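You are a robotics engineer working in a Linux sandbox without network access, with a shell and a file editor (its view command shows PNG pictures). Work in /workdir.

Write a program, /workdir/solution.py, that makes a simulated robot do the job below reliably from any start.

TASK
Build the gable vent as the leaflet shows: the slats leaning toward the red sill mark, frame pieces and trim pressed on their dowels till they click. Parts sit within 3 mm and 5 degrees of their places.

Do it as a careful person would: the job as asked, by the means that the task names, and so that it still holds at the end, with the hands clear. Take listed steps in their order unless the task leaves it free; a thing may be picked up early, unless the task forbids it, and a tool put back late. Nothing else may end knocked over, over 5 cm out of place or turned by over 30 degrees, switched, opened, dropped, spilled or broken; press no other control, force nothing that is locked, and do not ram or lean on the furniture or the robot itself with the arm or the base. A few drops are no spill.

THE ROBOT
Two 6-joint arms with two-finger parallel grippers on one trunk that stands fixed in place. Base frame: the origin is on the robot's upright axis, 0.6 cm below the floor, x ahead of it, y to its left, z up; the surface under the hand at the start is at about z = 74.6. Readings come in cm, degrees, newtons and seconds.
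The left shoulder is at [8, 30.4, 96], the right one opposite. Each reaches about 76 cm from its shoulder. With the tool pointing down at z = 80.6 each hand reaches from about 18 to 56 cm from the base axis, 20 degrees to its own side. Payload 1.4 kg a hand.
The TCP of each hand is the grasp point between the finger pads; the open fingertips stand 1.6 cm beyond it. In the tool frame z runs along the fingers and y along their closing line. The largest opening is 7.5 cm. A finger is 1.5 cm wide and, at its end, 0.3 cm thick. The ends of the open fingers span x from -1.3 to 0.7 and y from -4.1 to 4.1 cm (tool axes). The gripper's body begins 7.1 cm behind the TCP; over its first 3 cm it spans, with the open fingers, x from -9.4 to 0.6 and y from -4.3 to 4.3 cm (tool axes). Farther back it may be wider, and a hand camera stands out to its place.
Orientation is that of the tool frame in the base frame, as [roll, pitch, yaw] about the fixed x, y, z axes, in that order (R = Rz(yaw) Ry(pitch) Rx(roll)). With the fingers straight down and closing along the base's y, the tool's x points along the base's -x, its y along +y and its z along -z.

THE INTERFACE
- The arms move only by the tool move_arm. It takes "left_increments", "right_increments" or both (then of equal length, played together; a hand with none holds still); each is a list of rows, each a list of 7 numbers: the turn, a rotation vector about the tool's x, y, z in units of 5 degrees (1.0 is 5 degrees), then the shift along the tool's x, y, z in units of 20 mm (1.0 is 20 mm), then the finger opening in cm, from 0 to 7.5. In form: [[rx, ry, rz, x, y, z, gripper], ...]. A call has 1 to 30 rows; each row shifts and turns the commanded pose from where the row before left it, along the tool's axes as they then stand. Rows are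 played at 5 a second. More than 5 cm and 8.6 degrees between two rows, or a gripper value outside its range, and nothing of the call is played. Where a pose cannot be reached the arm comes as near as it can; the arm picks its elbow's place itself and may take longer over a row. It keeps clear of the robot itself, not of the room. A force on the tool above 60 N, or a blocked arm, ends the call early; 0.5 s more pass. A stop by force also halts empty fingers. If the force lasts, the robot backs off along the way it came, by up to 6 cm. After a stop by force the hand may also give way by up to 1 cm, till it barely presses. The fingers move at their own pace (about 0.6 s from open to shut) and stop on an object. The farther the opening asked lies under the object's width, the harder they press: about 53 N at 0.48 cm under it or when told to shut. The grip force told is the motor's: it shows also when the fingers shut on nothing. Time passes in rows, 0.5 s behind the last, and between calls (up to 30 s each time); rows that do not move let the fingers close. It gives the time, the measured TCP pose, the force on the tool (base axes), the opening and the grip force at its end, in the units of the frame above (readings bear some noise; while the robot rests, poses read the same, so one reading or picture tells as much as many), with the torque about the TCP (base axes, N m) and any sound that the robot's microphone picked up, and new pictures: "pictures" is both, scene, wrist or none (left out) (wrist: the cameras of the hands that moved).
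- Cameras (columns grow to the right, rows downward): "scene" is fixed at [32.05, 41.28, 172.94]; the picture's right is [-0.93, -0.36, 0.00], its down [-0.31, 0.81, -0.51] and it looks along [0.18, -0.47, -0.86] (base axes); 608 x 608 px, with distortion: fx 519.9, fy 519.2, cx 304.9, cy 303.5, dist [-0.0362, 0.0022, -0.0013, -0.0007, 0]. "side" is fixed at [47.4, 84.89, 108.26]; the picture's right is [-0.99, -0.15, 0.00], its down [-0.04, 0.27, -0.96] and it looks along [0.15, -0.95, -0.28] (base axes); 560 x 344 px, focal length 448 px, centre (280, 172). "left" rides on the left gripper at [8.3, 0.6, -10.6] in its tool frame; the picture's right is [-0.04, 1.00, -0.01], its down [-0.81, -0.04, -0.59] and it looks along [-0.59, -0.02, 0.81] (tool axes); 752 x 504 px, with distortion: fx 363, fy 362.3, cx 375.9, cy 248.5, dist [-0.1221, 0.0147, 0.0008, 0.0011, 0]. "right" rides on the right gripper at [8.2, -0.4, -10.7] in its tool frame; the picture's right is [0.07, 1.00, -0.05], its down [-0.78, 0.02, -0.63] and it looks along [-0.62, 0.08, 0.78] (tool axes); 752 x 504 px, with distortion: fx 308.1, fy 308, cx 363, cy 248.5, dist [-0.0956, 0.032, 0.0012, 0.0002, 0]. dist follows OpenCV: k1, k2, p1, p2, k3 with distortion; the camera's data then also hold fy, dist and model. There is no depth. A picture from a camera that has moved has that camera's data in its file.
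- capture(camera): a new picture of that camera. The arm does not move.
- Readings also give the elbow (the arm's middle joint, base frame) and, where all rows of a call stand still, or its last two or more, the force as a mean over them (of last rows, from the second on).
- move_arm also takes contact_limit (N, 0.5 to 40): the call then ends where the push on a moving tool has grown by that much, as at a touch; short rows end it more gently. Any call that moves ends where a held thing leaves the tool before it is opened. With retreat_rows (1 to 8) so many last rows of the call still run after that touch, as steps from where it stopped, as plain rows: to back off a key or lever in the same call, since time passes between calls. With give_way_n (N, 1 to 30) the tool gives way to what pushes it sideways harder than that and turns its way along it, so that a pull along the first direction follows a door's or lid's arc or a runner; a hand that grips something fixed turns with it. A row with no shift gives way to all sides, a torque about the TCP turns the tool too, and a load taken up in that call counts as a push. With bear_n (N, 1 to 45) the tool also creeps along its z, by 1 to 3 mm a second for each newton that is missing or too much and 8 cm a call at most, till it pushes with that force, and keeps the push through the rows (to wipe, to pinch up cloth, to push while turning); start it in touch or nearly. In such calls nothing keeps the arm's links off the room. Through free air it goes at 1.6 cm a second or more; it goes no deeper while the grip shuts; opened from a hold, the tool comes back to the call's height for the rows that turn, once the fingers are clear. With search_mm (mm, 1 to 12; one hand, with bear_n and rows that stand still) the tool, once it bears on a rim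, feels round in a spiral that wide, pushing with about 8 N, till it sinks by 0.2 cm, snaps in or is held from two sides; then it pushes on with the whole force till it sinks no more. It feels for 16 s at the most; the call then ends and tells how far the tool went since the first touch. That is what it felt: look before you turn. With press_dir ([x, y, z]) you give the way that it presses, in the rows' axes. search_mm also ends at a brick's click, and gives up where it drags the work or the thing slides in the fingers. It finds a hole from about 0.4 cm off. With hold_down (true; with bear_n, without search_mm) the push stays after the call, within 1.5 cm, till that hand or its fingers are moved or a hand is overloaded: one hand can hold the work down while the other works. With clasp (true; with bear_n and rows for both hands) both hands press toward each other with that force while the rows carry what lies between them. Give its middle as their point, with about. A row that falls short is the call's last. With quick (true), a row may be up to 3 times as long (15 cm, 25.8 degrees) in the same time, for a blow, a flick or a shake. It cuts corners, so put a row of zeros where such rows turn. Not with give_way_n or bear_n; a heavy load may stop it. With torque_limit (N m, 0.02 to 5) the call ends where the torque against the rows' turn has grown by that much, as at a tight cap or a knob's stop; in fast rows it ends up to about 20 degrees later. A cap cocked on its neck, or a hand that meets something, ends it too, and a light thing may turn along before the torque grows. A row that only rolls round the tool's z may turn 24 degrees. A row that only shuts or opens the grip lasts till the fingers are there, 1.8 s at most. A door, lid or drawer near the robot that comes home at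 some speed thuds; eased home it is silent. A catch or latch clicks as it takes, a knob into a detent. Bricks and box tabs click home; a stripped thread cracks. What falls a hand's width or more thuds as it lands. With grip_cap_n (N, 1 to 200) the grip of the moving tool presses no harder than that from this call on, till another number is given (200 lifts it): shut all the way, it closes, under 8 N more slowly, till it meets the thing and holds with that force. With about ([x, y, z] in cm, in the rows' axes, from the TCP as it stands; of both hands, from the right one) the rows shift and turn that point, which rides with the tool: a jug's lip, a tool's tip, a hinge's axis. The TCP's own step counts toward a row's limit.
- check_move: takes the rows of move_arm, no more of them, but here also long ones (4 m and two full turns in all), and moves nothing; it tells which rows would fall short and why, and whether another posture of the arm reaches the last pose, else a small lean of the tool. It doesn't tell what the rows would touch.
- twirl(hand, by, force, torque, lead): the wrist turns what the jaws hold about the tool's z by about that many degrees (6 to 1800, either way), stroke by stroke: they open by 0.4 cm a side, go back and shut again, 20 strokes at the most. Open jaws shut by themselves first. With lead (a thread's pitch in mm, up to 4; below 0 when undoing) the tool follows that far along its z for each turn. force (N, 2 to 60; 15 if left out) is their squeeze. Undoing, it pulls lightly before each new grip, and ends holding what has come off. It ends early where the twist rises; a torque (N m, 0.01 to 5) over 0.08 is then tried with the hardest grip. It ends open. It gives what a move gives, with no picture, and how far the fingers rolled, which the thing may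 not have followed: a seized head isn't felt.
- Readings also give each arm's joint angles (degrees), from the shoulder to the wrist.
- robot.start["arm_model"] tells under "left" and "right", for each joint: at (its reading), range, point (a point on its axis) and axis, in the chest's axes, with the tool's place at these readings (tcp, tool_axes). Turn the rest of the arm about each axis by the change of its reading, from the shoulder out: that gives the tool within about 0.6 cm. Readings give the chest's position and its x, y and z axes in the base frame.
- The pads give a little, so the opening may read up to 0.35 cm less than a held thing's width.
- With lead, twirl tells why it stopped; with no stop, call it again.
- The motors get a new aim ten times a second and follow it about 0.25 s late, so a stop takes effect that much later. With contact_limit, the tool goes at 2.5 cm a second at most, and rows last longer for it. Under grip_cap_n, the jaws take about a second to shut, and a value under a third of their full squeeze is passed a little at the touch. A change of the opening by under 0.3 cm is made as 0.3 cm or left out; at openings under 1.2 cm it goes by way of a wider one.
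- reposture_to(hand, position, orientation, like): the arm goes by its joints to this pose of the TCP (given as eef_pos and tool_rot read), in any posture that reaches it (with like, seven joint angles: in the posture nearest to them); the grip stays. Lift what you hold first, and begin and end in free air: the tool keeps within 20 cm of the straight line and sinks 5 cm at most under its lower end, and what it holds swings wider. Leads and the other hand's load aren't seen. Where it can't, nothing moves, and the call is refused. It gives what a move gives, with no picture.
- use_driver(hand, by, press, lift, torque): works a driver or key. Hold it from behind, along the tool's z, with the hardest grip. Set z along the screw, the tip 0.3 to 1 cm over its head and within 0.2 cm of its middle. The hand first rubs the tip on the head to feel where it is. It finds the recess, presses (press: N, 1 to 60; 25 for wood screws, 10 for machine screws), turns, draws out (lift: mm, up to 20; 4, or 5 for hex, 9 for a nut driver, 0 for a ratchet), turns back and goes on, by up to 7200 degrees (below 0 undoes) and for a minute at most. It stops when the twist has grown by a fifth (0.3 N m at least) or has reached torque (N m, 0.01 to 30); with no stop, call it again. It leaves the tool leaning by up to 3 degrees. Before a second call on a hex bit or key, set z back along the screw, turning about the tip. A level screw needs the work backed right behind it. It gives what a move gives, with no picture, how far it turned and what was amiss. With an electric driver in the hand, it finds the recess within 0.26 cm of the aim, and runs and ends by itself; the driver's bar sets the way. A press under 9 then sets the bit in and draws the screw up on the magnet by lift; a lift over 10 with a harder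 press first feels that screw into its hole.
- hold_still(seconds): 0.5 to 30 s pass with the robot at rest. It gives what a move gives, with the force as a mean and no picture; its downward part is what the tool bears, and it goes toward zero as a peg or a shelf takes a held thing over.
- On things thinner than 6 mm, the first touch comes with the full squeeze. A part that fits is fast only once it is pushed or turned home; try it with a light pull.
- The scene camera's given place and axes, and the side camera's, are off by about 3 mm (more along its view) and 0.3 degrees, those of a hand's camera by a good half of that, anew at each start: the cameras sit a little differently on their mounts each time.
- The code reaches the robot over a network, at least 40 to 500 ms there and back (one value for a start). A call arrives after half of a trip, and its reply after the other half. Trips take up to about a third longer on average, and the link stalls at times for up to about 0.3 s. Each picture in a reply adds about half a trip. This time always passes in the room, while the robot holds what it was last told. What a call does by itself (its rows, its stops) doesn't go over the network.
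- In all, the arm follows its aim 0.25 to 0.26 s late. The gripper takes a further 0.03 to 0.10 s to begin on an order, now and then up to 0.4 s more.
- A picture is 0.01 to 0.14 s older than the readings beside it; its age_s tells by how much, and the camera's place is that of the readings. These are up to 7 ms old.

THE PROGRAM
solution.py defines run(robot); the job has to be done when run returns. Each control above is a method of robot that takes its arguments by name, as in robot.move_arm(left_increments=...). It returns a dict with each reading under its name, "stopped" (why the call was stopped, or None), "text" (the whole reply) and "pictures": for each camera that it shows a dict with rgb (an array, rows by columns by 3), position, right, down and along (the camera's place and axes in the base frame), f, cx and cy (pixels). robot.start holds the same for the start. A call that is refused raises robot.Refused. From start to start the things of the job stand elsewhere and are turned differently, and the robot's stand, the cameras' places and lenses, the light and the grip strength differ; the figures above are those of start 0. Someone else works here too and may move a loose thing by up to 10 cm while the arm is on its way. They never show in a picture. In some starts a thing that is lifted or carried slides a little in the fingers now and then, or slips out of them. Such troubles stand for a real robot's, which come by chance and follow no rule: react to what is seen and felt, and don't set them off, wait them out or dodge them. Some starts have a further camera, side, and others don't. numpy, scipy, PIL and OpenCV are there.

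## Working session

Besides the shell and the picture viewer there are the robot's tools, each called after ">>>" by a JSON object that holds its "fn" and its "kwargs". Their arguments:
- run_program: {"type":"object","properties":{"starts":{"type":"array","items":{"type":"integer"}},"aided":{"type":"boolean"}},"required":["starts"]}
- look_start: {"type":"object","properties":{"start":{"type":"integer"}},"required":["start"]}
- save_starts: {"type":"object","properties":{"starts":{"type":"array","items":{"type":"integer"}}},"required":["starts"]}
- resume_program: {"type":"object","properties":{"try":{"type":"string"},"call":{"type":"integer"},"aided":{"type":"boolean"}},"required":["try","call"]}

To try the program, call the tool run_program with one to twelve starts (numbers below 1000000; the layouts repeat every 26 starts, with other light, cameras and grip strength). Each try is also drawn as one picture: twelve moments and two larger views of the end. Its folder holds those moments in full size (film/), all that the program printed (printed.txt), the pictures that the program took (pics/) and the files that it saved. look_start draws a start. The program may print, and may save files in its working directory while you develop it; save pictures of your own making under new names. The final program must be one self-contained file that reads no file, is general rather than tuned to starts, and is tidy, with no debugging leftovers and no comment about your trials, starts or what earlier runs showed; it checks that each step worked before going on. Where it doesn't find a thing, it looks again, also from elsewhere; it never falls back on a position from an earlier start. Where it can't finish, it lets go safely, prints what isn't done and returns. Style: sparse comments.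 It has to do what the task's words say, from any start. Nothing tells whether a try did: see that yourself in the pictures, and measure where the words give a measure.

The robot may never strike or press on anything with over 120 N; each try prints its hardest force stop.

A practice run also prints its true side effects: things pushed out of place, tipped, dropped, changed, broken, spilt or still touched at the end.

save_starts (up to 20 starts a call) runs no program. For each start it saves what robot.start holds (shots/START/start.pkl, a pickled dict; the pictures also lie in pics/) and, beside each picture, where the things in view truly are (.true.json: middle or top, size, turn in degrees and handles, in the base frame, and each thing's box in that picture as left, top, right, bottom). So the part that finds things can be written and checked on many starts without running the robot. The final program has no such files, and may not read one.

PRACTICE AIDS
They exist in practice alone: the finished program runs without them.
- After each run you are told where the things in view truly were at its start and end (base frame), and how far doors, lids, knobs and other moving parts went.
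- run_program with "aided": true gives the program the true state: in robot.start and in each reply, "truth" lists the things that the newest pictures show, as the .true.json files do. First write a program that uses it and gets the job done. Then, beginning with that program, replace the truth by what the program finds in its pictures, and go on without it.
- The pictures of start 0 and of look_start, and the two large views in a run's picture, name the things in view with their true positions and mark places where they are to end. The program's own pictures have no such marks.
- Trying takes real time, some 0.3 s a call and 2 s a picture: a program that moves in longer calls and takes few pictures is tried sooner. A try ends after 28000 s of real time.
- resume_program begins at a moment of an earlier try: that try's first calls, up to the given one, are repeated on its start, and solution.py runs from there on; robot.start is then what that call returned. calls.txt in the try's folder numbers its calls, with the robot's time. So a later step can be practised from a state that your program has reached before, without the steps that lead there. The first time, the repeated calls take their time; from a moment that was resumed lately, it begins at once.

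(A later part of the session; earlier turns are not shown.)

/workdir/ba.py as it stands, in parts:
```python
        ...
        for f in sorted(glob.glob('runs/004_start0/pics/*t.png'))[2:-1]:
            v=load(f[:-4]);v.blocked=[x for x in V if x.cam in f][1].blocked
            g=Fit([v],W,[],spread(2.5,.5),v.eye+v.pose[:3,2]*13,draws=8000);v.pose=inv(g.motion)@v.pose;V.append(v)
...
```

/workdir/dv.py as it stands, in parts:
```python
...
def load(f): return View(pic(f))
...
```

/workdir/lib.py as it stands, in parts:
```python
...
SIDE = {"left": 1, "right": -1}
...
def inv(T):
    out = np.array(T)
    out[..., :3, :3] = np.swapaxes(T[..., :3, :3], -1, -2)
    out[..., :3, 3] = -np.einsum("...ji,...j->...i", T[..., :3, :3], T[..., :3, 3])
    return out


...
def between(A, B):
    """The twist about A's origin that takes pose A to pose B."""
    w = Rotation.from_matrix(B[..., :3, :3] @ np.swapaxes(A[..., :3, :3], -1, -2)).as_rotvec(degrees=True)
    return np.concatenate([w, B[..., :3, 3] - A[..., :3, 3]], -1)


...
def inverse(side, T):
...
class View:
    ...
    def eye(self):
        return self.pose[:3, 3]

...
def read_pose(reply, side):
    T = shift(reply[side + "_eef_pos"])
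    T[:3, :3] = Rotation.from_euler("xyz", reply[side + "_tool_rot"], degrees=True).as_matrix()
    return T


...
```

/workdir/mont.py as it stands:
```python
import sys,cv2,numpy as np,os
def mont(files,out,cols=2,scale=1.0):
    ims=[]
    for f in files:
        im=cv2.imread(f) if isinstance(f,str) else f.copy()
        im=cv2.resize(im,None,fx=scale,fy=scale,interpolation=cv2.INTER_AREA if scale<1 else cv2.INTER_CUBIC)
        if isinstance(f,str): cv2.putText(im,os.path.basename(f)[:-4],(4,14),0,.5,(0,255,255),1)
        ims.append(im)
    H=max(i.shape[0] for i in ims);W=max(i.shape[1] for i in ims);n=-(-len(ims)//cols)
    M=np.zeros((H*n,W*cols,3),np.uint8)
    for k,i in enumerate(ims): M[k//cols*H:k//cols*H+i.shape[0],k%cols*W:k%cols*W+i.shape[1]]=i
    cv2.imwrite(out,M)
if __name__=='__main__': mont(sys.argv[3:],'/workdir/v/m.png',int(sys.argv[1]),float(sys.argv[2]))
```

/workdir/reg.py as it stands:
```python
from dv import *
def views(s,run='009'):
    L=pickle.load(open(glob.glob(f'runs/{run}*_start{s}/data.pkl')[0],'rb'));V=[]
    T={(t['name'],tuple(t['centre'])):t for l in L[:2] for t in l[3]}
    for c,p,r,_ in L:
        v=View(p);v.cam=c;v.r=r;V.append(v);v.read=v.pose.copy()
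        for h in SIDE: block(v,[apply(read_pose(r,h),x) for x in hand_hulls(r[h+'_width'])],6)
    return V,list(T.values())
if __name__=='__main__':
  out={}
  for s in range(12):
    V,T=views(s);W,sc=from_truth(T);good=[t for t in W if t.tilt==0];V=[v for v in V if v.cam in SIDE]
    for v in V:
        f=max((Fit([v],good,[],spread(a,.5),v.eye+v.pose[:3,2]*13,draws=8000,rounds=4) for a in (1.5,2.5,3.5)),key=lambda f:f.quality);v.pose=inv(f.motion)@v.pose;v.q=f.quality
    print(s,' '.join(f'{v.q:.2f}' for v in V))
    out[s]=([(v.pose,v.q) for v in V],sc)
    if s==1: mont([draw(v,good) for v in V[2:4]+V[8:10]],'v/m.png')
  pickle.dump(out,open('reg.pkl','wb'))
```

View /workdir/v/m.png

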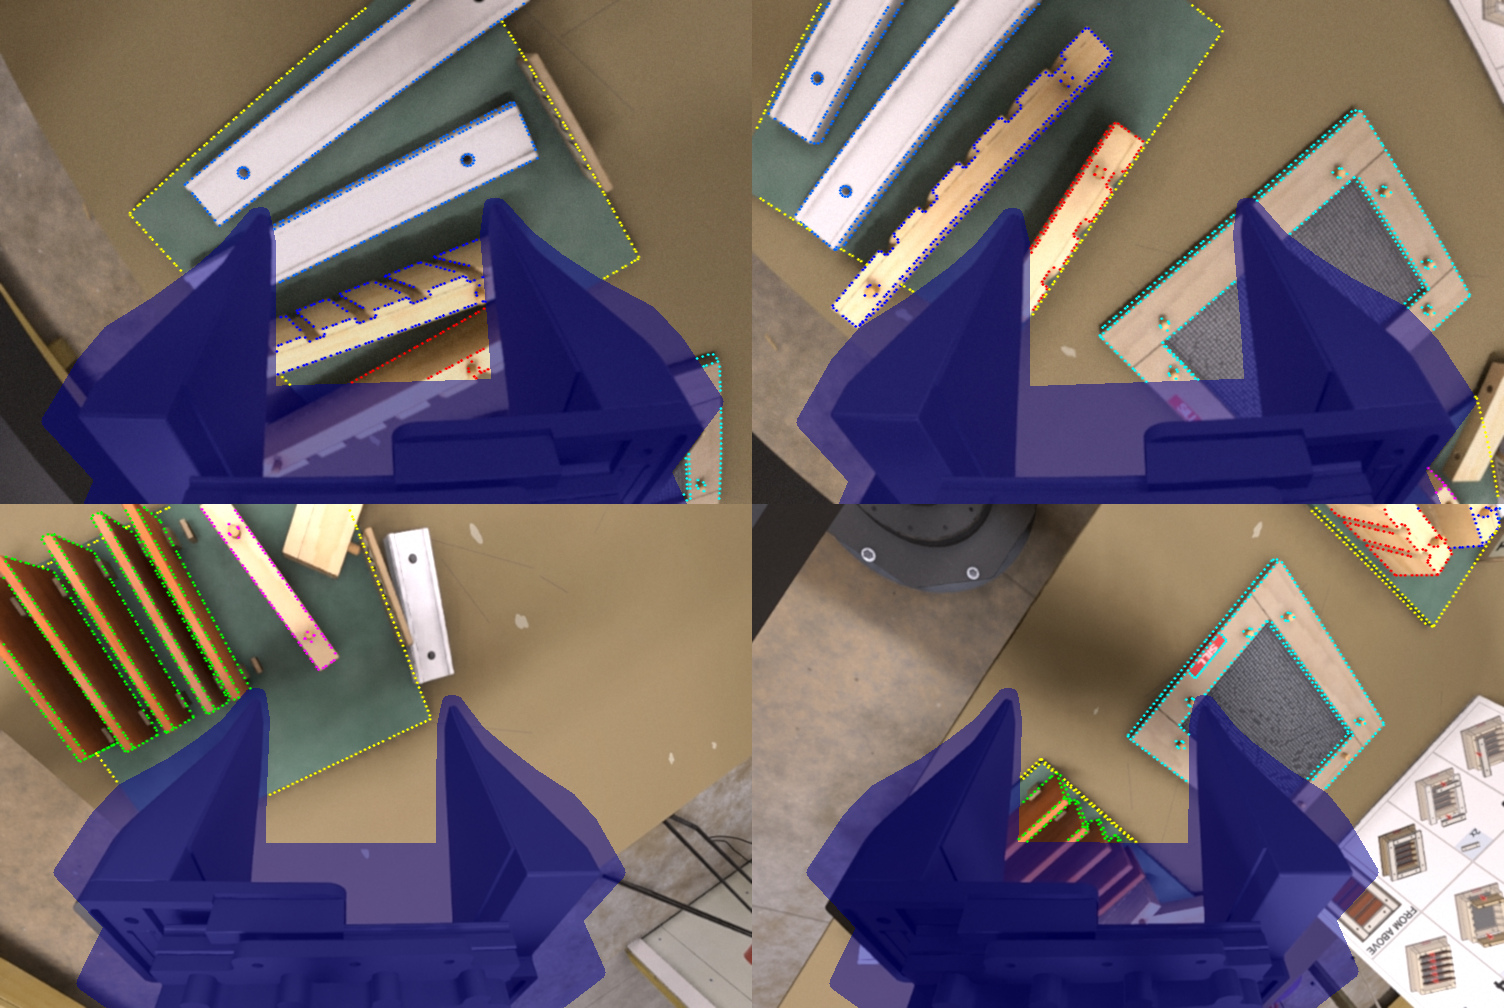

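```bash
cd /workdir && sed -i 's/for x in V if x.cam in f/for x in V[:12] if x.cam in f/' ba.py && time python3 ba.py && python3 -c "
from dv import *
B=pickle.load(open('ba.pkl','rb'))
for s in (0,1,5):
  for h in SIDE:
    print(s,h)
    for c,r,rd,tr in B[s][0]:
        if c==h:
            T=read_pose(r,h);T2=tr@inv(rd)@T;print(np.rint(inverse(h,T)).astype(int),inverse(h,T2)-inverse(h,T),between(np.eye(4),inv(T)@T2))
"
```

```text
0 0.6844655005378517 
1 0.7384415305488373 
2 0.7507943493970773 
3 0.7612024549845736 
4 0.7671920920816901 
5 0.7691676625949202 
6 0.769470051674796 [np.float64(0.9958), np.float64(1.0242), np.float64(0.9888), np.float64(0.9871), np.float64(1.0192), np.float64(1.0283), np.float64(1.0628), np.float64(1.0575)]
fw=10.991(11.88)  ft=1.107(1.20)  ww=6.950(7.51)  wl=10.609(11.47)  wd=0.824(0.89)  pr=0.308(0.33)  ph=0.724(0.78)  pc=-0.221(-0.24)  jx=8.319(8.99)  jy=9.367(10.13)  rx=4.208(4.55)  ry=11.711(12.66)  mw=2.335(2.52)  m0=12.845(13.89)  m1=13.810(14.93)  jt=1.127(1.22)  jl=12.625(13.65)  jh=4.654(5.03)  sd=0.583(0.63)  jo=0.288(0.31)  ty=9.355(10.11)  pitch=4.024(4.35)  sw=0.503(0.54)  s0=-0.020(-0.02)  lean=35.123(37.97)  f0=0.177(0.19)  f1=0.179(0.19)  rl=6.854(7.41)  rt=0.928(1.00)  tx=4.205(4.55)  al=7.343(7.94)  at=0.349(0.38)  ah=2.489(2.69)  tw=1.860(2.01)  th=1.417(1.53)  tb=0.248(0.27)  tbw=0.371(0.40)  ll=13.564(14.66)  sl=6.396(6.91)  hr=0.384(0.41)  bw=12.614(13.64)  bl=14.950(16.16)  bt=0.747(0.81)
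0 left
[ 12   7  11 -18   1 -12] [ 2.01 -3.38  2.98 -3.38 -1.14  1.76] [ 0.36 -3.9  -3.81  0.1   0.44 -0.05]
[   1   40  -25  -13   14 -107] [ 0.74 -3.73  5.19 -5.22 -0.91  3.13] [-3.61  0.02 -4.7   0.38 -0.37 -0.26]
[-14  39 -23 -26   8 -64] [ 0.52 -4.28  6.12 -5.43 -0.78  3.39] [-2.8  -2.19 -4.36  0.28 -0.25 -0.47]
[-66  35 -14 -39  27 -44] [-1.47 -2.15  3.54 -3.73  0.59  5.04] [-1.87 -1.97 -4.89 -0.76 -0.85 -0.6 ]
[-25   9  20 -36  -3  17] [-0.38 -4.02  3.85 -3.6  -0.18  3.97] [ 1.46 -3.46 -3.41  0.26 -0.49 -0.29]
[-21  47 -33 -29  -6 106] [-0.4  -5.54  8.87 -6.96 -0.14  3.86] [ 3.31  1.35 -3.07  0.41  0.11 -0.92]
[-12   7  13 -37 -53 -69] [ 0.86 -3.46  3.59 -3.33 -0.51  2.89] [-2.29 -1.2  -0.84 -0.11 -0.47 -0.64]
[-12   7  13 -37 -53 -69] [ 0.91 -3.41  3.6  -3.32 -0.57  2.82] [-2.28 -1.24 -0.85 -0.08 -0.46 -0.64]
[-12   7  13 -37 -53 -69] [ 0.85 -3.48  3.59 -3.32 -0.49  2.93] [-2.3  -1.19 -0.86 -0.12 -0.47 -0.64]
0 right
[-18   6  12 -19  -1  19] [-0.91  0.22  0.08  0.2   2.01 -0.1 ] [-2.06 -0.16  1.01  0.08  0.22  0.15]
[   9   55  -49  -13   18 -107] [-0.95  1.74 -3.11  2.67  1.69 -0.17] [ 1.37  1.25  1.48 -0.36  0.14 -0.25]
[ -21   45  -39  -17   22 -101] [-0.36  1.24 -1.84  1.84  1.77 -0.69] [ 1.32  1.48  1.5   0.11 -0.03 -0.04]
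[ 28  13  16 -29  -6 -35] [-1.37  0.02  0.56  0.25  1.5   0.09] [-0.67  1.65  1.2   0.19 -0.41  0.19]
[-27  34 -10 -12   9   6] [-0.74  0.34 -0.22  0.16  1.93 -0.3 ] [-2.09 -0.06  1.06 -0.08  0.15  0.02]
[ -9  38 -18 -14 -15 111] [-0.95  1.2  -1.75  1.06  2.21 -0.37] [ 0.15 -2.41  1.17  0.07 -0.08  0.41]
1 left
[ 22   6  14 -20   0 -22] [ 0.26 -1.45  0.95 -0.94 -0.49 -2.07] [-0.12 -1.52  1.8   0.03  0.12 -0.18]
[   0   40  -25  -13   13 -107] [ 0.07 -1.36  1.6  -1.36 -0.55 -1.66] [-1.19 -0.21  1.33 -0.06  0.08 -0.25]
[ -23   27   -8  -30   19 -102] [-0.64 -1.17  1.27 -0.89  0.06 -1.22] [-0.95  0.15  1.56 -0.36  0.13 -0.43]
[ -36   34  -22  -21   11 -102] [-0.64 -1.1   1.42 -1.2   0.38 -1.24] [-0.9   0.49  1.69 -0.34  0.2  -0.33]
[ 11  13  15 -14 -26 -21] [ 0.   -1.26  0.98 -1.51 -0.1  -2.03] [-0.51 -1.53  2.81 -0.15  0.18  0.01]
[-34  43 -43  -7 -19  86] [-0.5  -1.28  1.94 -1.87  0.86 -1.41] [ 0.92 -0.88  2.27  0.19  0.07  0.04]
1 right
[-44   3   2  -6  -1  44] [ 0.01 -0.15  0.29  0.05 -0.49 -2.36] [0.23 0.47 2.34 0.19 0.18 0.02]
[   9   56  -50  -11   17 -107] [ 0.09  0.26 -0.29  0.25 -1.43 -2.54] [-0.22 -1.42  2.52 -0.37  0.26  0.21]
[ -22   46  -41  -17   22 -101] [ 0.26 -0.12  0.56 -0.21 -0.99 -2.69] [ 0.1  -0.98  2.53 -0.16  0.06  0.29]
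[ 21   5  21 -35  22 -68] [ 0.29 -0.01 -0.01  0.19 -1.7  -2.79] [ 0.83 -1.45  2.58 -0.28 -0.02  0.15]
[-28  14  14 -20   8 -12] [ 0.38 -0.01  0.01 -0.18 -0.75 -2.59] [ 0.74 -0.3   2.2  -0.06  0.16  0.05]
[ -9  45 -29 -21 -20  85] [ 0.4  -0.3   0.74 -0.25 -1.32 -3.03] [ 0.1   1.28  2.58  0.04  0.35 -0.13]
5 left
[ 17   7  12 -18   1 -17] [-1.74  2.55 -2.57  3.11  1.43 -0.33] [-0.52  3.35  2.16 -0.04 -0.34 -0.17]
[ -29   33  -23  -49   16 -111] [-0.14  3.22 -4.51  4.84  1.65 -1.86] [ 3.71  0.22  2.97 -0.16 -0.46  0.83]
[ -3  42 -21 -25  16 -73] [-0.69  3.23 -5.29  5.13  1.01 -1.4 ] [ 2.37  1.68  2.94 -0.28  0.11 -0.11]
[  4   5  14 -19   1  25] [-1.47  2.81 -2.65  2.85  1.85 -0.75] [-2.98  1.85  2.34  0.05 -0.03 -0.01]
[-34  44 -43  -7 -18  86] [ 0.07  4.91 -7.92  6.84  2.59 -2.11] [-3.87 -2.26  0.97 -0.91  0.53  0.55]
[-31  51 -47 -26   6 113] [-0.23  4.87 -8.21  7.09  1.78 -2.05] [-2.81 -2.94  2.74 -0.49  0.8   0.86]
5 right
[-49   4   5  -9   0  49] [-1.33 -1.26  1.64 -1.97  1.63  2.41] [ 0.21 -2.25 -1.1   0.08 -0.29  0.29]
[   9   56  -52  -11   18 -107] [-0.4  -2.41  4.54 -3.66  0.39  1.25] [-1.42  0.78 -1.33 -0.17  0.1  -0.21]
[  0  35 -17 -30   5 -79] [-0.09 -1.31  2.02 -2.3   0.65  1.23] [-1.69  0.28 -1.28  0.09  0.08 -0.17]
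[-6  9  5 -9 -9 13] [ 0.03 -1.76  2.04 -2.41  1.09  1.1 ] [-0.58 -2.3  -0.82 -0.16  0.25  0.23]
[ 46  39 -32  -9 -12  29] [ 0.71 -1.15  2.47 -2.17  0.4   0.3 ] [ 0.09 -1.06 -0.82 -0.36  0.54  0.2 ]
[  2  47 -47 -13 -20  91] [-0.19 -2.92  5.28 -3.61  0.92  1.17] [ 1.13 -0.85 -0.57 -0.07  0.18  0.01]
real	0m49.501s
user	0m48.468s
sys	0m1.016s
```

```bash
cd /workdir && ls && cat build.py && wc -l src/*.py && cat src/a_geometry.py
```

```text
__pycache__
ba.pkl
ba.py
build.py
cam.py
dv.py
kin.py
lib.py
mont.py
pics
reg.pkl
reg.py
runs
shots
solution.py
src
start0
t_data.py
tr.py
v
import glob,sys
src=''.join(open(f).read() for f in sorted(glob.glob('/workdir/src/*.py')))
open('/workdir/lib.py','w').write(src)
if len(sys.argv)>1:
    open('/workdir/solution.py','w').write(src.rstrip()+'\n' if sys.argv[1]=='final' else src+open(sys.argv[1]).read())
  144 src/a_geometry.py
  155 src/b_shapes.py
  206 src/c_vision.py
   30 src/d_arm.py
  535 total
"""Builds the gable vent: jambs, rails, slats, long trims, short trims. Units: cm, degrees, newtons."""
import itertools

import cv2
import numpy as np
from scipy.optimize import least_squares
from scipy.spatial.transform import Rotation

# ---------------------------------------------------------------- geometry

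X, Y, Z = np.eye(3)
SIDE = {"left": 1, "right": -1}
OTHER = {"left": "right", "right": "left"}


def shift(p):
    p = np.asarray(p, float)
    T = np.tile(np.eye(4), p.shape[:-1] + (1, 1))
    T[..., :3, 3] = p
    return T


def turn(axis, angle):
    a = np.radians(np.asarray(angle, float))
    i, j = {"x": (1, 2), "y": (2, 0), "z": (0, 1)}[axis]
    T = np.tile(np.eye(4), a.shape + (1, 1))
    T[..., i, i] = T[..., j, j] = np.cos(a)
    T[..., j, i] = np.sin(a)
    T[..., i, j] = -np.sin(a)
    return T


def inv(T):
    out = np.array(T)
    out[..., :3, :3] = np.swapaxes(T[..., :3, :3], -1, -2)
    out[..., :3, 3] = -np.einsum("...ji,...j->...i", T[..., :3, :3], T[..., :3, 3])
    return out


def apply(T, points):
    if T.ndim == 2:
        return np.asarray(points, float) @ T[:3, :3].T + T[:3, 3]
    return points @ np.swapaxes(T[..., :3, :3], -1, -2) + T[..., None, :3, 3]


def norm(v):
    return np.linalg.norm(v, axis=-1)


def unit(v):
    return v / (norm(v)[..., None] + 1e-12)


def twist(d, pivot=(0, 0, 0)):
    """Motion by a rotation vector d[:3] about the pivot and a shift d[3:6]."""
    T = np.eye(4)
    T[:3, :3] = Rotation.from_rotvec(d[:3], degrees=True).as_matrix()
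    T[:3, 3] = np.asarray(d[3:6]) + pivot - T[:3, :3] @ pivot
    return T


def between(A, B):
    """The twist about A's origin that takes pose A to pose B."""
    w = Rotation.from_matrix(B[..., :3, :3] @ np.swapaxes(A[..., :3, :3], -1, -2)).as_rotvec(degrees=True)
    return np.concatenate([w, B[..., :3, 3] - A[..., :3, 3]], -1)


def apart(A, B):
    d = between(A, B)
    return norm(d[..., 3:]), norm(d[..., :3])


def line(A, B, cm=2.0, degrees=7.0):
    d = between(A, B)
    n = int(max(1, np.ceil(norm(d[3:]) / cm), np.ceil(norm(d[:3]) / degrees)))
    return np.array([twist(d * k / n, A[:3, 3]) @ A for k in range(1, n + 1)])


def spread(degrees, cm, axes=None):
    """Square root of a twist's covariance, from its deviations along the axes of a pose."""
    S = np.diag(np.r_[np.ones(3) * degrees, np.ones(3) * cm])
    return S if axes is None else np.kron(np.eye(2), axes[:3, :3]) @ S


def grid(*ranges):
    return np.array(list(itertools.product(*ranges)), float)


def heading(v):
    return np.degrees(np.arctan2(v[..., 1], v[..., 0]))


def wrap(angle):
    return (angle + 180) % 360 - 180


# ---------------------------------------------------------------- arm kinematics

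DOWN = turn("y", 180)
UPPER_ARM, FOREARM, WRIST, TOOL = 26.4, (24.5, 0, 6.0), 7.4, (-4.4, 0, -16.63)
JOINT_LOW = np.array([-100, -60, -68, -178, -88, -118.0])
JOINT_HIGH = np.array([100, 118, 85, -2, 88, 118.0])


def shoulder(side):
    return np.array([6.0, 30.0 * SIDE[side], 96.0])


def links(side, q):
    """Poses of the six joints and the tool."""
    q = np.asarray(q, float)
    steps = [shoulder(side), (2, 0, 0), (0, 0, UPPER_ARM), FOREARM, (0, 0, -WRIST), (0, 0, 0)]
    T, out = np.eye(4), []
    for k, (step, axis) in enumerate(zip(steps, "zyyyxz")):
        T = T @ shift(step) @ turn(axis, q[..., k])
        out.append(T)
    return out + [T @ shift(TOOL) @ DOWN]


def forward(side, q):
    return links(side, q)[-1]


def inverse(side, T):
    R = (T @ DOWN)[..., :3, :3]
    w = T[..., :3, 3] - R @ np.array(TOOL) - shoulder(side)
    swing = heading(w)
    R = turn("z", -swing)[..., :3, :3] @ R
    pitch = np.arctan2(R[..., 0, 2], R[..., 2, 2])
    lean = -np.arcsin(np.clip(R[..., 1, 2], -1, 1))
    roll = np.arctan2(R[..., 1, 0], R[..., 1, 1])
    out, up = norm(w[..., :2]) - 2 + WRIST * np.sin(pitch), w[..., 2] + WRIST * np.cos(pitch)
    a, b, d = UPPER_ARM, norm(FOREARM), np.hypot(out, up)
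    bend = np.arccos(np.clip((d * d - a * a - b * b) / (2 * a * b), -1, 1)) - np.maximum(d - a - b, 0) / 10
    lift = np.arctan2(out, up) - np.arccos(np.clip((d * d + a * a - b * b) / (2 * a * d), -1, 1))
    elbow = bend - np.arctan2(FOREARM[0], FOREARM[2])
    return np.stack([swing, *np.degrees([lift, elbow, pitch - lift - elbow, lean, roll])], -1)


def slack(q):
    """Degrees left to the nearest joint limit; below zero the pose is out of reach."""
    return np.minimum(q - JOINT_LOW, JOINT_HIGH - q).min(-1)
```

```bash
cd /workdir && cat src/b_shapes.py src/c_vision.py src/d_arm.py
```

```text
# ---------------------------------------------------------------- part models

D = dict(fw=11.0, fl=14.0, ft=1.1, ww=6.9, wl=10.75, wd=0.75, pr=0.37, ph=1.02, pc=0.11,
         jx=8.28, jy=9.4, rx=4.35, ry=11.68, mw=2.35, m0=12.8, m1=13.8,
         jt=1.11, jl=12.6, jh=4.62, sd=0.55, jo=0.28, ty=9.4, pitch=3.97, sw=0.52, s0=0.1, lean=35.0,
         f0=0.25, f1=0.12, rl=6.85, rt=0.925, tx=4.35,
         al=7.37, at=0.37, ah=2.51, tw=1.86, th=1.48, tb=0.2, tbw=0.37, ll=13.52, sl=6.38, hr=0.39, lo=0.0, so=0.0,
         bw=12.6, bl=14.9, bt=0.75, gx=0.0, gy=14.5, gw=5.0, gt=0.25, gh=4.65)


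class Shape:
    """Boxes that a thing fills, and the edges, dowels and holes that show in pictures."""

    def __init__(self, material, half, flips=()):
        self.material, self.half = material, np.array(half, float)
        self.flips = [np.eye(4)] + [turn(axis, 180) for axis in flips]
        self.boxes, self.dowels, self.holes, self.samples = [], [], [], []

    def edge(self, a, b, face=(0, 0, 0), other_face=(0, 0, 0), weight=1.0):
        a, b = np.array(a, float), np.array(b, float)
        length = norm(b - a)
        n = max(1, int(length / 0.2501))
        for t in (np.arange(n) + 0.5) / n:
            self.samples.append([*(a + t * (b - a)), *((b - a) / n), *face, *other_face, weight,
                                 min(t, 1 - t) * length])

    def box(self, centre, half, skip=lambda middle: False):
        centre, half = np.array(centre, float), np.array(half, float)
        self.boxes.append([centre, half])
        for k, s, t in itertools.product(range(3), (-1, 1), (-1, 1)):
            along, u, v = np.roll(np.eye(3), -k, 0)
            middle = s * u + t * v
            if not skip(middle):
                self.edge(centre + (middle - along) * half, centre + (middle + along) * half, -s * u, -t * v)

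    def hole(self, centre):
        self.holes.append(centre)
        for a in np.radians(np.arange(0, 360, 30)):
            out = np.array([np.cos(a), np.sin(a), 0])
            self.samples.append([*(centre + D['hr'] * out), *(np.cross(Z, out) * 0.2), *out, 0, 0, 0, 2.5, 0.08])

    def scaled(self, size):
        s = np.array(self.samples)
        self.points, self.steps, self.faces = s[:, :3] * size, s[:, 3:6] * size, s[:, 6:12].reshape(-1, 2, 3)
        self.weights, self.room = s[:, 12], s[:, 13] * size
        self.half, self.boxes = self.half * size, np.array(self.boxes) * size
        self.dowels, self.holes = (np.reshape(p, (-1, 3)) * size for p in (self.dowels, self.holes))
        a = np.radians(np.arange(0, 360, 15))
        rings = [(D['pr'], 0), (D['pr'], D['ph'] - D['pc']), (D['pr'] - D['pc'], D['ph'])]
        self.dowel_rings = size * np.array([np.c_[r * np.cos(a), r * np.sin(a), 0 * a + z] for r, z in rings])
        pin = size * np.array([D['pr'], D['pr'], D['ph'] / 2])
        self.solids = np.array([*self.boxes, *([p + pin * Z, pin] for p in self.dowels)])
        return self


def frame_shape():
    w, l, t, ww, wl = D['fw'], D['fl'], D['ft'] / 2, D['ww'], D['wl']
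    s = Shape("frame", (w, l, t))
    s.box((0, 0, 0), s.half)
    s.boxes = [[(0, 0, -D['wd'] / 2), (ww, wl, t - D['wd'] / 2)]]
    for k in (-1, 1):
        s.boxes += [[(k * (w + ww) / 2, 0, 0), ((w - ww) / 2, l, t)], [(0, k * (l + wl) / 2, 0), (ww, (l - wl) / 2, t)]]
        for a, b, out in (((k * ww, -wl), (k * ww, wl), k * X), ((-ww, k * wl), (ww, k * wl), k * Y)):
            s.edge((*a, t), (*b, t), out)
            s.edge((*a, t - D['wd']), (*b, t - D['wd']), weight=0.3)
        for j in (-1, 1):
            s.dowels += [(k * D['jx'], j * D['jy'], t), (j * D['rx'], k * D['ry'], t)]
        s.edge((k * D['mw'], -D['m0'], t), (k * D['mw'], -D['m1'], t), k * X, weight=2)
    s.edge((-D['mw'], -D['m0'], t), (D['mw'], -D['m0'], t), Y, weight=2)
    return s


def jamb_shape(inward):
    t, l, h = D['jt'], D['jl'], D['jh'] / 2
    s = Shape("pine", (t, l, h))
    s.box((0, 0, 0), s.half, skip=lambda m: m[0] == inward and m[2] != 0)
    x, floor, slope, back = inward * t, inward * (t - D['sd']), np.tan(np.radians(D['lean'])), -inward * X
    top, bottom = [-l], [-l]
    for y in D['s0'] + D['pitch'] * np.arange(-2, 3):
        for k, flare in ((-1, D['f0']), (1, D['f1'])):
            wall = y + k * D['sw']
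            top.append(wall - h * slope + k * flare)
            bottom.append(wall + h * slope)
            s.edge((x, bottom[-1], -h), (x, wall - (h - 0.8) * slope, h - 0.8), k * Y)
            s.edge((x, top[-1], h), (floor, top[-1], h), k * Y)
        s.edge((floor, top[-2], h), (floor, top[-1], h), back)
    for ends, z in ((top + [l], h), (bottom + [l], -h)):
        for a, b in zip(ends[::2], ends[1::2]):
            s.edge((x, a, z), (x, b, z), back, -np.sign(z) * Z)
    for k in (-1, 1):
        s.dowels.append((-inward * D['jo'], k * D['ty'], h))
        s.hole((-inward * D['jo'], k * D['jy'], -h))
    return s


def rail_shape():
    s = Shape("pine", (D['rt'], D['rl'], D['jh'] / 2), "z")
    s.box((0, 0, 0), s.half)
    for k in (-1, 1):
        s.dowels.append((0, k * D['tx'], s.half[2]))
        s.hole((0, k * D['rx'], -s.half[2]))
    return s


def slat_shape():
    s = Shape("cedar", (D['at'], D['al'], D['ah']), "xyz")
    s.box((0, 0, 0), s.half)
    return s


def trim_shape(l, hole, off):
    w, h, bead, inner = D['tw'], D['th'] / 2, D['tb'], D['tw'] - D['tbw']
    s = Shape("white", (w, l, h), "z")
    s.box((0, 0, -bead / 2), (w, l, h - bead / 2), skip=lambda m: m[2] == 1)
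    for k in (-1, 1):
        s.boxes.append([(k * (w + inner) / 2, 0, h - bead / 2), ((w - inner) / 2, l, bead / 2)])
        s.edge((k * w, -l, h), (k * w, l, h), -k * X, -Z)
        s.edge((-inner, k * l, h - bead), (inner, k * l, h - bead), -k * Y, -Z)
        s.hole((off, k * hole, -h))
        s.hole((off, k * hole, h - bead))
    return s


def board_shape():
    s = Shape("green", (D['bw'], D['bl'], D['bt'] / 2))
    s.box((0, 0, 0), s.half)
    return s


def sign_shape():
    s = Shape("pine", (D['gw'], D['gt'], (D['gh'] - D['bt']) / 2))
    s.box((0, 0, 0), s.half)
    return s


def make_shapes(size):
    """A part's x runs across it, its y along it and its z up; its origin is its middle."""
    shapes = {"frame": frame_shape(), "left jamb": jamb_shape(1), "right jamb": jamb_shape(-1), "rail": rail_shape(),
              "slat": slat_shape(), "long trim": trim_shape(D['ll'], D['ty'], D['lo']),
              "short trim": trim_shape(D['sl'], D['tx'], D['so']), "board": board_shape(), "sign": sign_shape()}
    return {kind: shape.scaled(size) for kind, shape in shapes.items()}


class Thing:
    def __init__(self, kind, shape, pose):
        self.kind, self.shape, self.pose = kind, shape, pose

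    @property
    def middle(self):
        return self.pose[:3, 3]

    def at(self, pose):
        return Thing(self.kind, self.shape, pose)


# ---------------------------------------------------------------- pictures

OPPONENT = np.array([[0.3, 0.5, 0.2], [1.1, -1.1, 0], [0.45, 0.45, -0.9]], np.float32)


def lookup(image, uv):
    """Bilinear samples of an image at any array of pixel positions."""
    flat = np.asarray(uv, np.float32).reshape(-1, 2)
    padded = np.zeros((len(flat) // 512 * 512 + 512, 2), np.float32)
    padded[:len(flat)] = flat
    out = cv2.remap(image, padded.reshape(-1, 512, 2), None, cv2.INTER_LINEAR, borderMode=cv2.BORDER_REPLICATE)
    return out.reshape(len(padded), -1)[:len(flat)].reshape(np.shape(uv)[:-1] + image.shape[2:])


class View:
    """A picture with its camera; `blocked` marks the pixels that the robot covers."""

    def __init__(self, picture):
        self.rgb = np.ascontiguousarray(picture["rgb"], np.uint8)
        self.size = np.array(self.rgb.shape[1::-1])
        self.focal = np.array([picture["f"], picture.get("fy", picture["f"])])
        self.centre = np.array([picture["cx"], picture["cy"]])
        self.dist = np.array(picture.get("dist", np.zeros(5)), float)
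        self.pose = shift(picture["position"])
        self.pose[:3, :3] = Rotation.from_matrix(np.transpose([picture[k] for k in ("right", "down", "along")])).as_matrix()
        self.widest = 1.3 * norm(self.size / 2 / self.focal)
        self.blocked = np.zeros(self.rgb.shape[:2], np.uint8)
        self.smooth = cv2.GaussianBlur(self.rgb.astype(np.float32), (0, 0), 0.7)
        colour = self.smooth @ OPPONENT.T
        self.light = cv2.GaussianBlur(colour[..., 0], (0, 0), 3) + 40
        self.slopes = [cv2.Scharr(colour, cv2.CV_32F, *d, scale=1 / 32) for d in ((1, 0), (0, 1))]
        self.grain = np.percentile(norm(self.slopes[0][::3, ::3]), 35)

    @property
    def eye(self):
        return self.pose[:3, 3]

    def project(self, points):
        p = (points - self.eye) @ self.pose[:3, :3]
        depth = np.maximum(p[..., 2], 1e-2)
        x, y = p[..., 0] / depth, p[..., 1] / depth
        k1, k2, p1, p2, k3 = self.dist
        near = x * x + y * y < self.widest ** 2
        r = np.where(near, x * x + y * y, self.widest ** 2)
        gain = 1 + r * (k1 + r * (k2 + r * k3))
        u = x * gain + near * (2 * p1 * x * y + p2 * (r + 2 * x * x))
        v = y * gain + near * (2 * p2 * x * y + p1 * (r + 2 * y * y))
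        return np.clip(np.stack([u, v], -1) * self.focal + self.centre, -4000, 4000)

    def free(self, uv, border=3):
        inside = ((uv > border) & (uv < self.size - 1 - border)).all(-1)
        px = np.clip(np.rint(uv).astype(int), 0, self.size - 1)
        return inside & (self.blocked[px[..., 1], px[..., 0]] == 0)

    def sees(self, points, things):
        seen = self.free(self.project(points))
        for thing in things:
            back = inv(thing.pose)
            eye, index = apply(back, self.eye), np.flatnonzero(seen)
            rays = apply(back, points[index]) - eye
            near = norm(np.cross(unit(rays), eye)) < norm(thing.shape.half)
            index, rays = index[near], rays[near] + 1e-9
            for centre, half in thing.shape.boxes:
                a, b = (centre - half + 0.012 - eye) / rays, (centre + half - 0.012 - eye) / rays
                enter, leave = np.minimum(a, b).max(1), np.maximum(a, b).min(1)
                seen[index[(enter < leave) & (enter < 1) & (leave > 0)]] = False
        return seen

    def likeness(self, material, uv):
        return np.ones(uv.shape[:-1])


def outline(view, thing, others, spacing):
    """Visible edge samples: place, picture normal, weight, half length in pixels, which sides show the thing."""
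    shape, R = thing.shape, thing.pose[:3, :3]
    points = apply(thing.pose, shape.points)
    uv = view.project(points)
    run = view.project(points + shape.steps @ R.T) - uv
    share = np.minimum(norm(run) * np.maximum(shape.weights, 1) / spacing, 1) * view.free(uv)
    index = np.flatnonzero(np.diff(np.floor(np.r_[0, np.cumsum(share)] + 0.5)))
    index = index[view.sees(points[index], [thing, *others])]
    points, uv, run = points[index], uv[index], run[index]
    normal = unit(run[:, ::-1] * (1, -1))
    inward = np.einsum("nfk,nk->nf", view.project(points[:, None] + shape.faces[index] @ R.T * 0.5) - uv[:, None], normal)
    sides = np.stack([(inward < -0.8).any(1), (inward > 0.8).any(1)], 1)
    reach = np.minimum(shape.room[index] * norm(run) / norm(shape.steps[index]) * 0.7, 4)
    found = [(points, normal, np.minimum(shape.weights[index], 1), reach, sides, index)]
    for k, foot in enumerate(shape.dowels):
        rings = apply(thing.pose, foot + shape.dowel_rings)
        across = 2 * shape.dowel_rings[0, 0, 0] * view.focal[0] / norm(rings[0, 0] - view.eye)
        if across < 5 or not view.sees(rings.mean(1)[1:], [thing, *others]).all():
            continue
        flat = view.project(rings)
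        up = np.radians(heading(flat[2].mean(0) - flat[0].mean(0)))
        a = up + np.radians([90, 270, 90, 270, 0, 180, 45, 135, 225, 315][:10 if across > 12 else 6])
        normal = np.c_[np.cos(a), np.sin(a)]
        best = (flat.reshape(-1, 2) @ normal.T).argmax(0)
        points = rings.reshape(-1, 3)[best]
        k4 = best[:4] % rings.shape[1]
        points[:4] = rings[0, k4] + (rings[1, k4] - rings[0, k4]) * np.array([0.3, 0.3, 0.7, 0.7])[:, None]
        keep = view.sees(points, [thing, *others])
        n = keep.sum()
        found.append((points[keep], normal[keep], np.ones(n), np.full(n, across / 10), np.zeros((n, 2), bool),
                      -1 - (k * 72 + best[keep])))
    return [np.concatenate(column) for column in zip(*found)]


class Edges:
    """The picture's edges near a model's outline: per sample, a few offsets along the normal with their strengths."""

    def __init__(self, views, things, others, pivot, root, spacing, widest):
        rows = []
        for view, thing in itertools.product(views, things):
            rest = [t for t in (*things, *others) if t is not thing]
            points, normal, weight, reach, sides, index = outline(view, thing, rest, spacing)
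            if not len(points):
                continue
            uv = view.project(points)
            slope = np.einsum("nak,nk->na", view.project(points[:, None] + 0.01 * np.eye(3)) - uv[:, None], normal) * 100
            arm = points - pivot
            jacobian = np.c_[np.radians(np.cross(arm, slope)), slope, (arm * slope).sum(1)][:, :len(root)]
            span = int(np.clip(2.5 * np.percentile(norm(jacobian @ root), 90) + 3, 4, widest))
            offset, strength = self.search(view, thing.shape.material, uv, normal, reach, sides, span)
            rows.append((jacobian, weight, offset, strength, points, index, slope))
        self.count = sum(len(r[0]) for r in rows)
        if self.count:
            self.jacobian, self.weight, self.offset, self.strength, self.points, self.index, self.slope = map(np.concatenate, zip(*rows))

    @staticmethod
    def search(view, material, uv, normal, reach, sides, span, keep=7):
        tangent = normal[:, ::-1] * (1, -1)
        steps = np.arange(-span - 1, span + 2)
        spots = uv[:, None] + steps[:, None] * normal[:, None]
        taps = spots + (np.linspace(-1, 1, 3)[:, None, None] * reach[:, None] * tangent)[:, :, None]
        gx, gy = (lookup(g, taps).mean(0) for g in view.slopes)
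        across, along = (norm(gx * d[:, 0, None, None] + gy * d[:, 1, None, None]) for d in (normal, tangent))
        before, here, after = across[:, :-2], across[:, 1:-1], across[:, 2:]
        clear = np.maximum(here - 1.2 * along[:, 1:-1] - 0.6 * view.grain, 0) * ((here > before) & (here >= after))
        clear = clear / (clear + 0.012 * lookup(view.light, spots[:, 1:-1]))
        offset = steps[1:-1] + np.clip(0.5 * (after - before) / np.maximum(2 * here - before - after, 1e-6), -0.5, 0.5)
        for side, k in zip(sides.T, (-2, 2)):
            like = view.likeness(material, spots[side, 1:-1] + k * normal[side, None])
            clear[side] *= 0.15 + 0.85 * like
        best = np.argsort(-clear, 1)[:, :keep]
        return np.take_along_axis(offset, best, 1), np.take_along_axis(clear, best, 1)

    def match(self, moved, blur):
        return self.strength * np.exp(-0.5 * ((self.offset - moved[:, None]) / blur) ** 2)

    def score(self, moved, blur):
        return self.weight @ self.match(moved, blur).max(1)

    def explore(self, J, home, count):
        """Good starting points among many random draws from the prior."""
        draws = np.random.default_rng(0).normal(size=(count, J.shape[1])) * np.linspace(0.3, 1.4, count)[:, None] + home
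        blur = np.clip(np.median(norm(J)) / 3, 1.2, 4)
        steps = np.arange(-45, 46)
        table = (self.strength[:, :, None] * np.exp(-0.5 * ((self.offset[:, :, None] - steps) / blur) ** 2)).max(1)
        cells = np.clip(np.rint(draws @ J.T).astype(int) + 45, 0, 90)
        scores = table[np.arange(len(J)), cells] @ self.weight - ((draws - home) ** 2).sum(1) / 2
        return draws[np.argsort(-scores)[:8]], blur

    def descend(self, J, home, u, blurs):
        for blur in blurs:
            match = self.match(J @ u, blur)
            total = match.sum(1)
            aim = (match * self.offset).sum(1) / (total + 1e-9)
            w = self.weight * total / (total + 0.15) / max(blur, 0.8) ** 2
            u = np.linalg.solve((J.T * w) @ J + np.eye(len(u)), (J.T * w) @ aim + home)
        return self.score(J @ u, 1.0) - ((u - home) ** 2).sum() / 2, u, w


class Fit:
    """Moves things as one body, within the prior `root`, till their outlines meet the pictures' edges.

    motion: what was found; quality: the share of the outline that is met; info: its inverse covariance.
    A seventh row in `root` lets the size vary too."""

    def __init__(self, views, things, others, root, pivot=None, spacing=7, draws=1500, rounds=3):
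        pivot = things[0].middle if pivot is None else pivot
        u = np.zeros(root.shape[1])
        self.motion, self.quality, self.count, self.info = np.eye(4), 0.0, 0, np.zeros((len(root),) * 2)
        for k in range(rounds):
            moved = [t.at(self.motion @ t.pose) for t in things]
            edges = Edges(views, moved, others, apply(self.motion, pivot), root, spacing * (1.5 if k == 0 else 1),
                          (40, 7, 4)[min(k, 2)] if len(root) == 6 else 40)
            if edges.count < 8:
                self.quality = 0.0
                break
            J = edges.jacobian @ root
            edges.offset = edges.offset - (edges.jacobian[:, 6:] @ (root @ u)[6:])[:, None]
            starts, blurs = [0 * u], [2, 1.5, 1, 0.8, 0.7] if k < 2 else [0.8, 0.7, 0.6]
            if k == 0 and draws:
                more, blur = edges.explore(J, -u, draws)
                starts, blurs = starts + list(more), np.geomspace(1.5 * blur, 1, 8)
            _, step, w = max((edges.descend(J, -u, start, blurs) for start in starts), key=lambda r: r[0])
            u = u + step
            self.motion = twist(root @ u, pivot)
            self.count = edges.weight.sum()
            self.quality = edges.score(J @ step, 1.0) / self.count
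            self.info = (edges.jacobian.T * w) @ edges.jacobian
            self.edges, self.moved = edges, J @ step
        self.change, self.surprise = root @ u, norm(u)
        self.pose = self.motion @ things[0].pose


# ---------------------------------------------------------------- one arm

# A finger's sections: tool z, tool x of its back edge, thickness.
FINGER = np.array([(1.6, -0.5, 0.3), (-0.6, -2.6, 0.7), (-1.8, -3.8, 1.1), (-3.2, -5.2, 1.8), (-4.5, -7.0, 2.6),
                   (-5.3, -9.4, 2.9), (-7.1, -9.4, 2.9)])
FINGER_FRONT, TIP = 0.68, 1.6


def read_pose(reply, side):
    T = shift(reply[side + "_eef_pos"])
    T[:3, :3] = Rotation.from_euler("xyz", reply[side + "_tool_rot"], degrees=True).as_matrix()
    return T


def hand_hulls(width):
    hulls = [grid((-9.4, FINGER_FRONT), (-5, 5), (-9.2, -6.4))]
    for k, pair in itertools.product((-1, 1), zip(FINGER, FINGER[1:])):
        hulls.append(np.vstack([grid((back, FINGER_FRONT), (k * width / 2, k * (width / 2 + thick)), [z])
                                for z, back, thick in pair]))
    return hulls


def block(view, hulls, margin):
    for hull in hulls:
        if ((hull - view.eye) @ view.pose[:3, 2]).min() > 1:
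            shape = cv2.convexHull(view.project(hull).astype(np.int32))
            cv2.fillConvexPoly(view.blocked, shape, 1)
            cv2.polylines(view.blocked, [shape], True, 1, 2 * margin)
```

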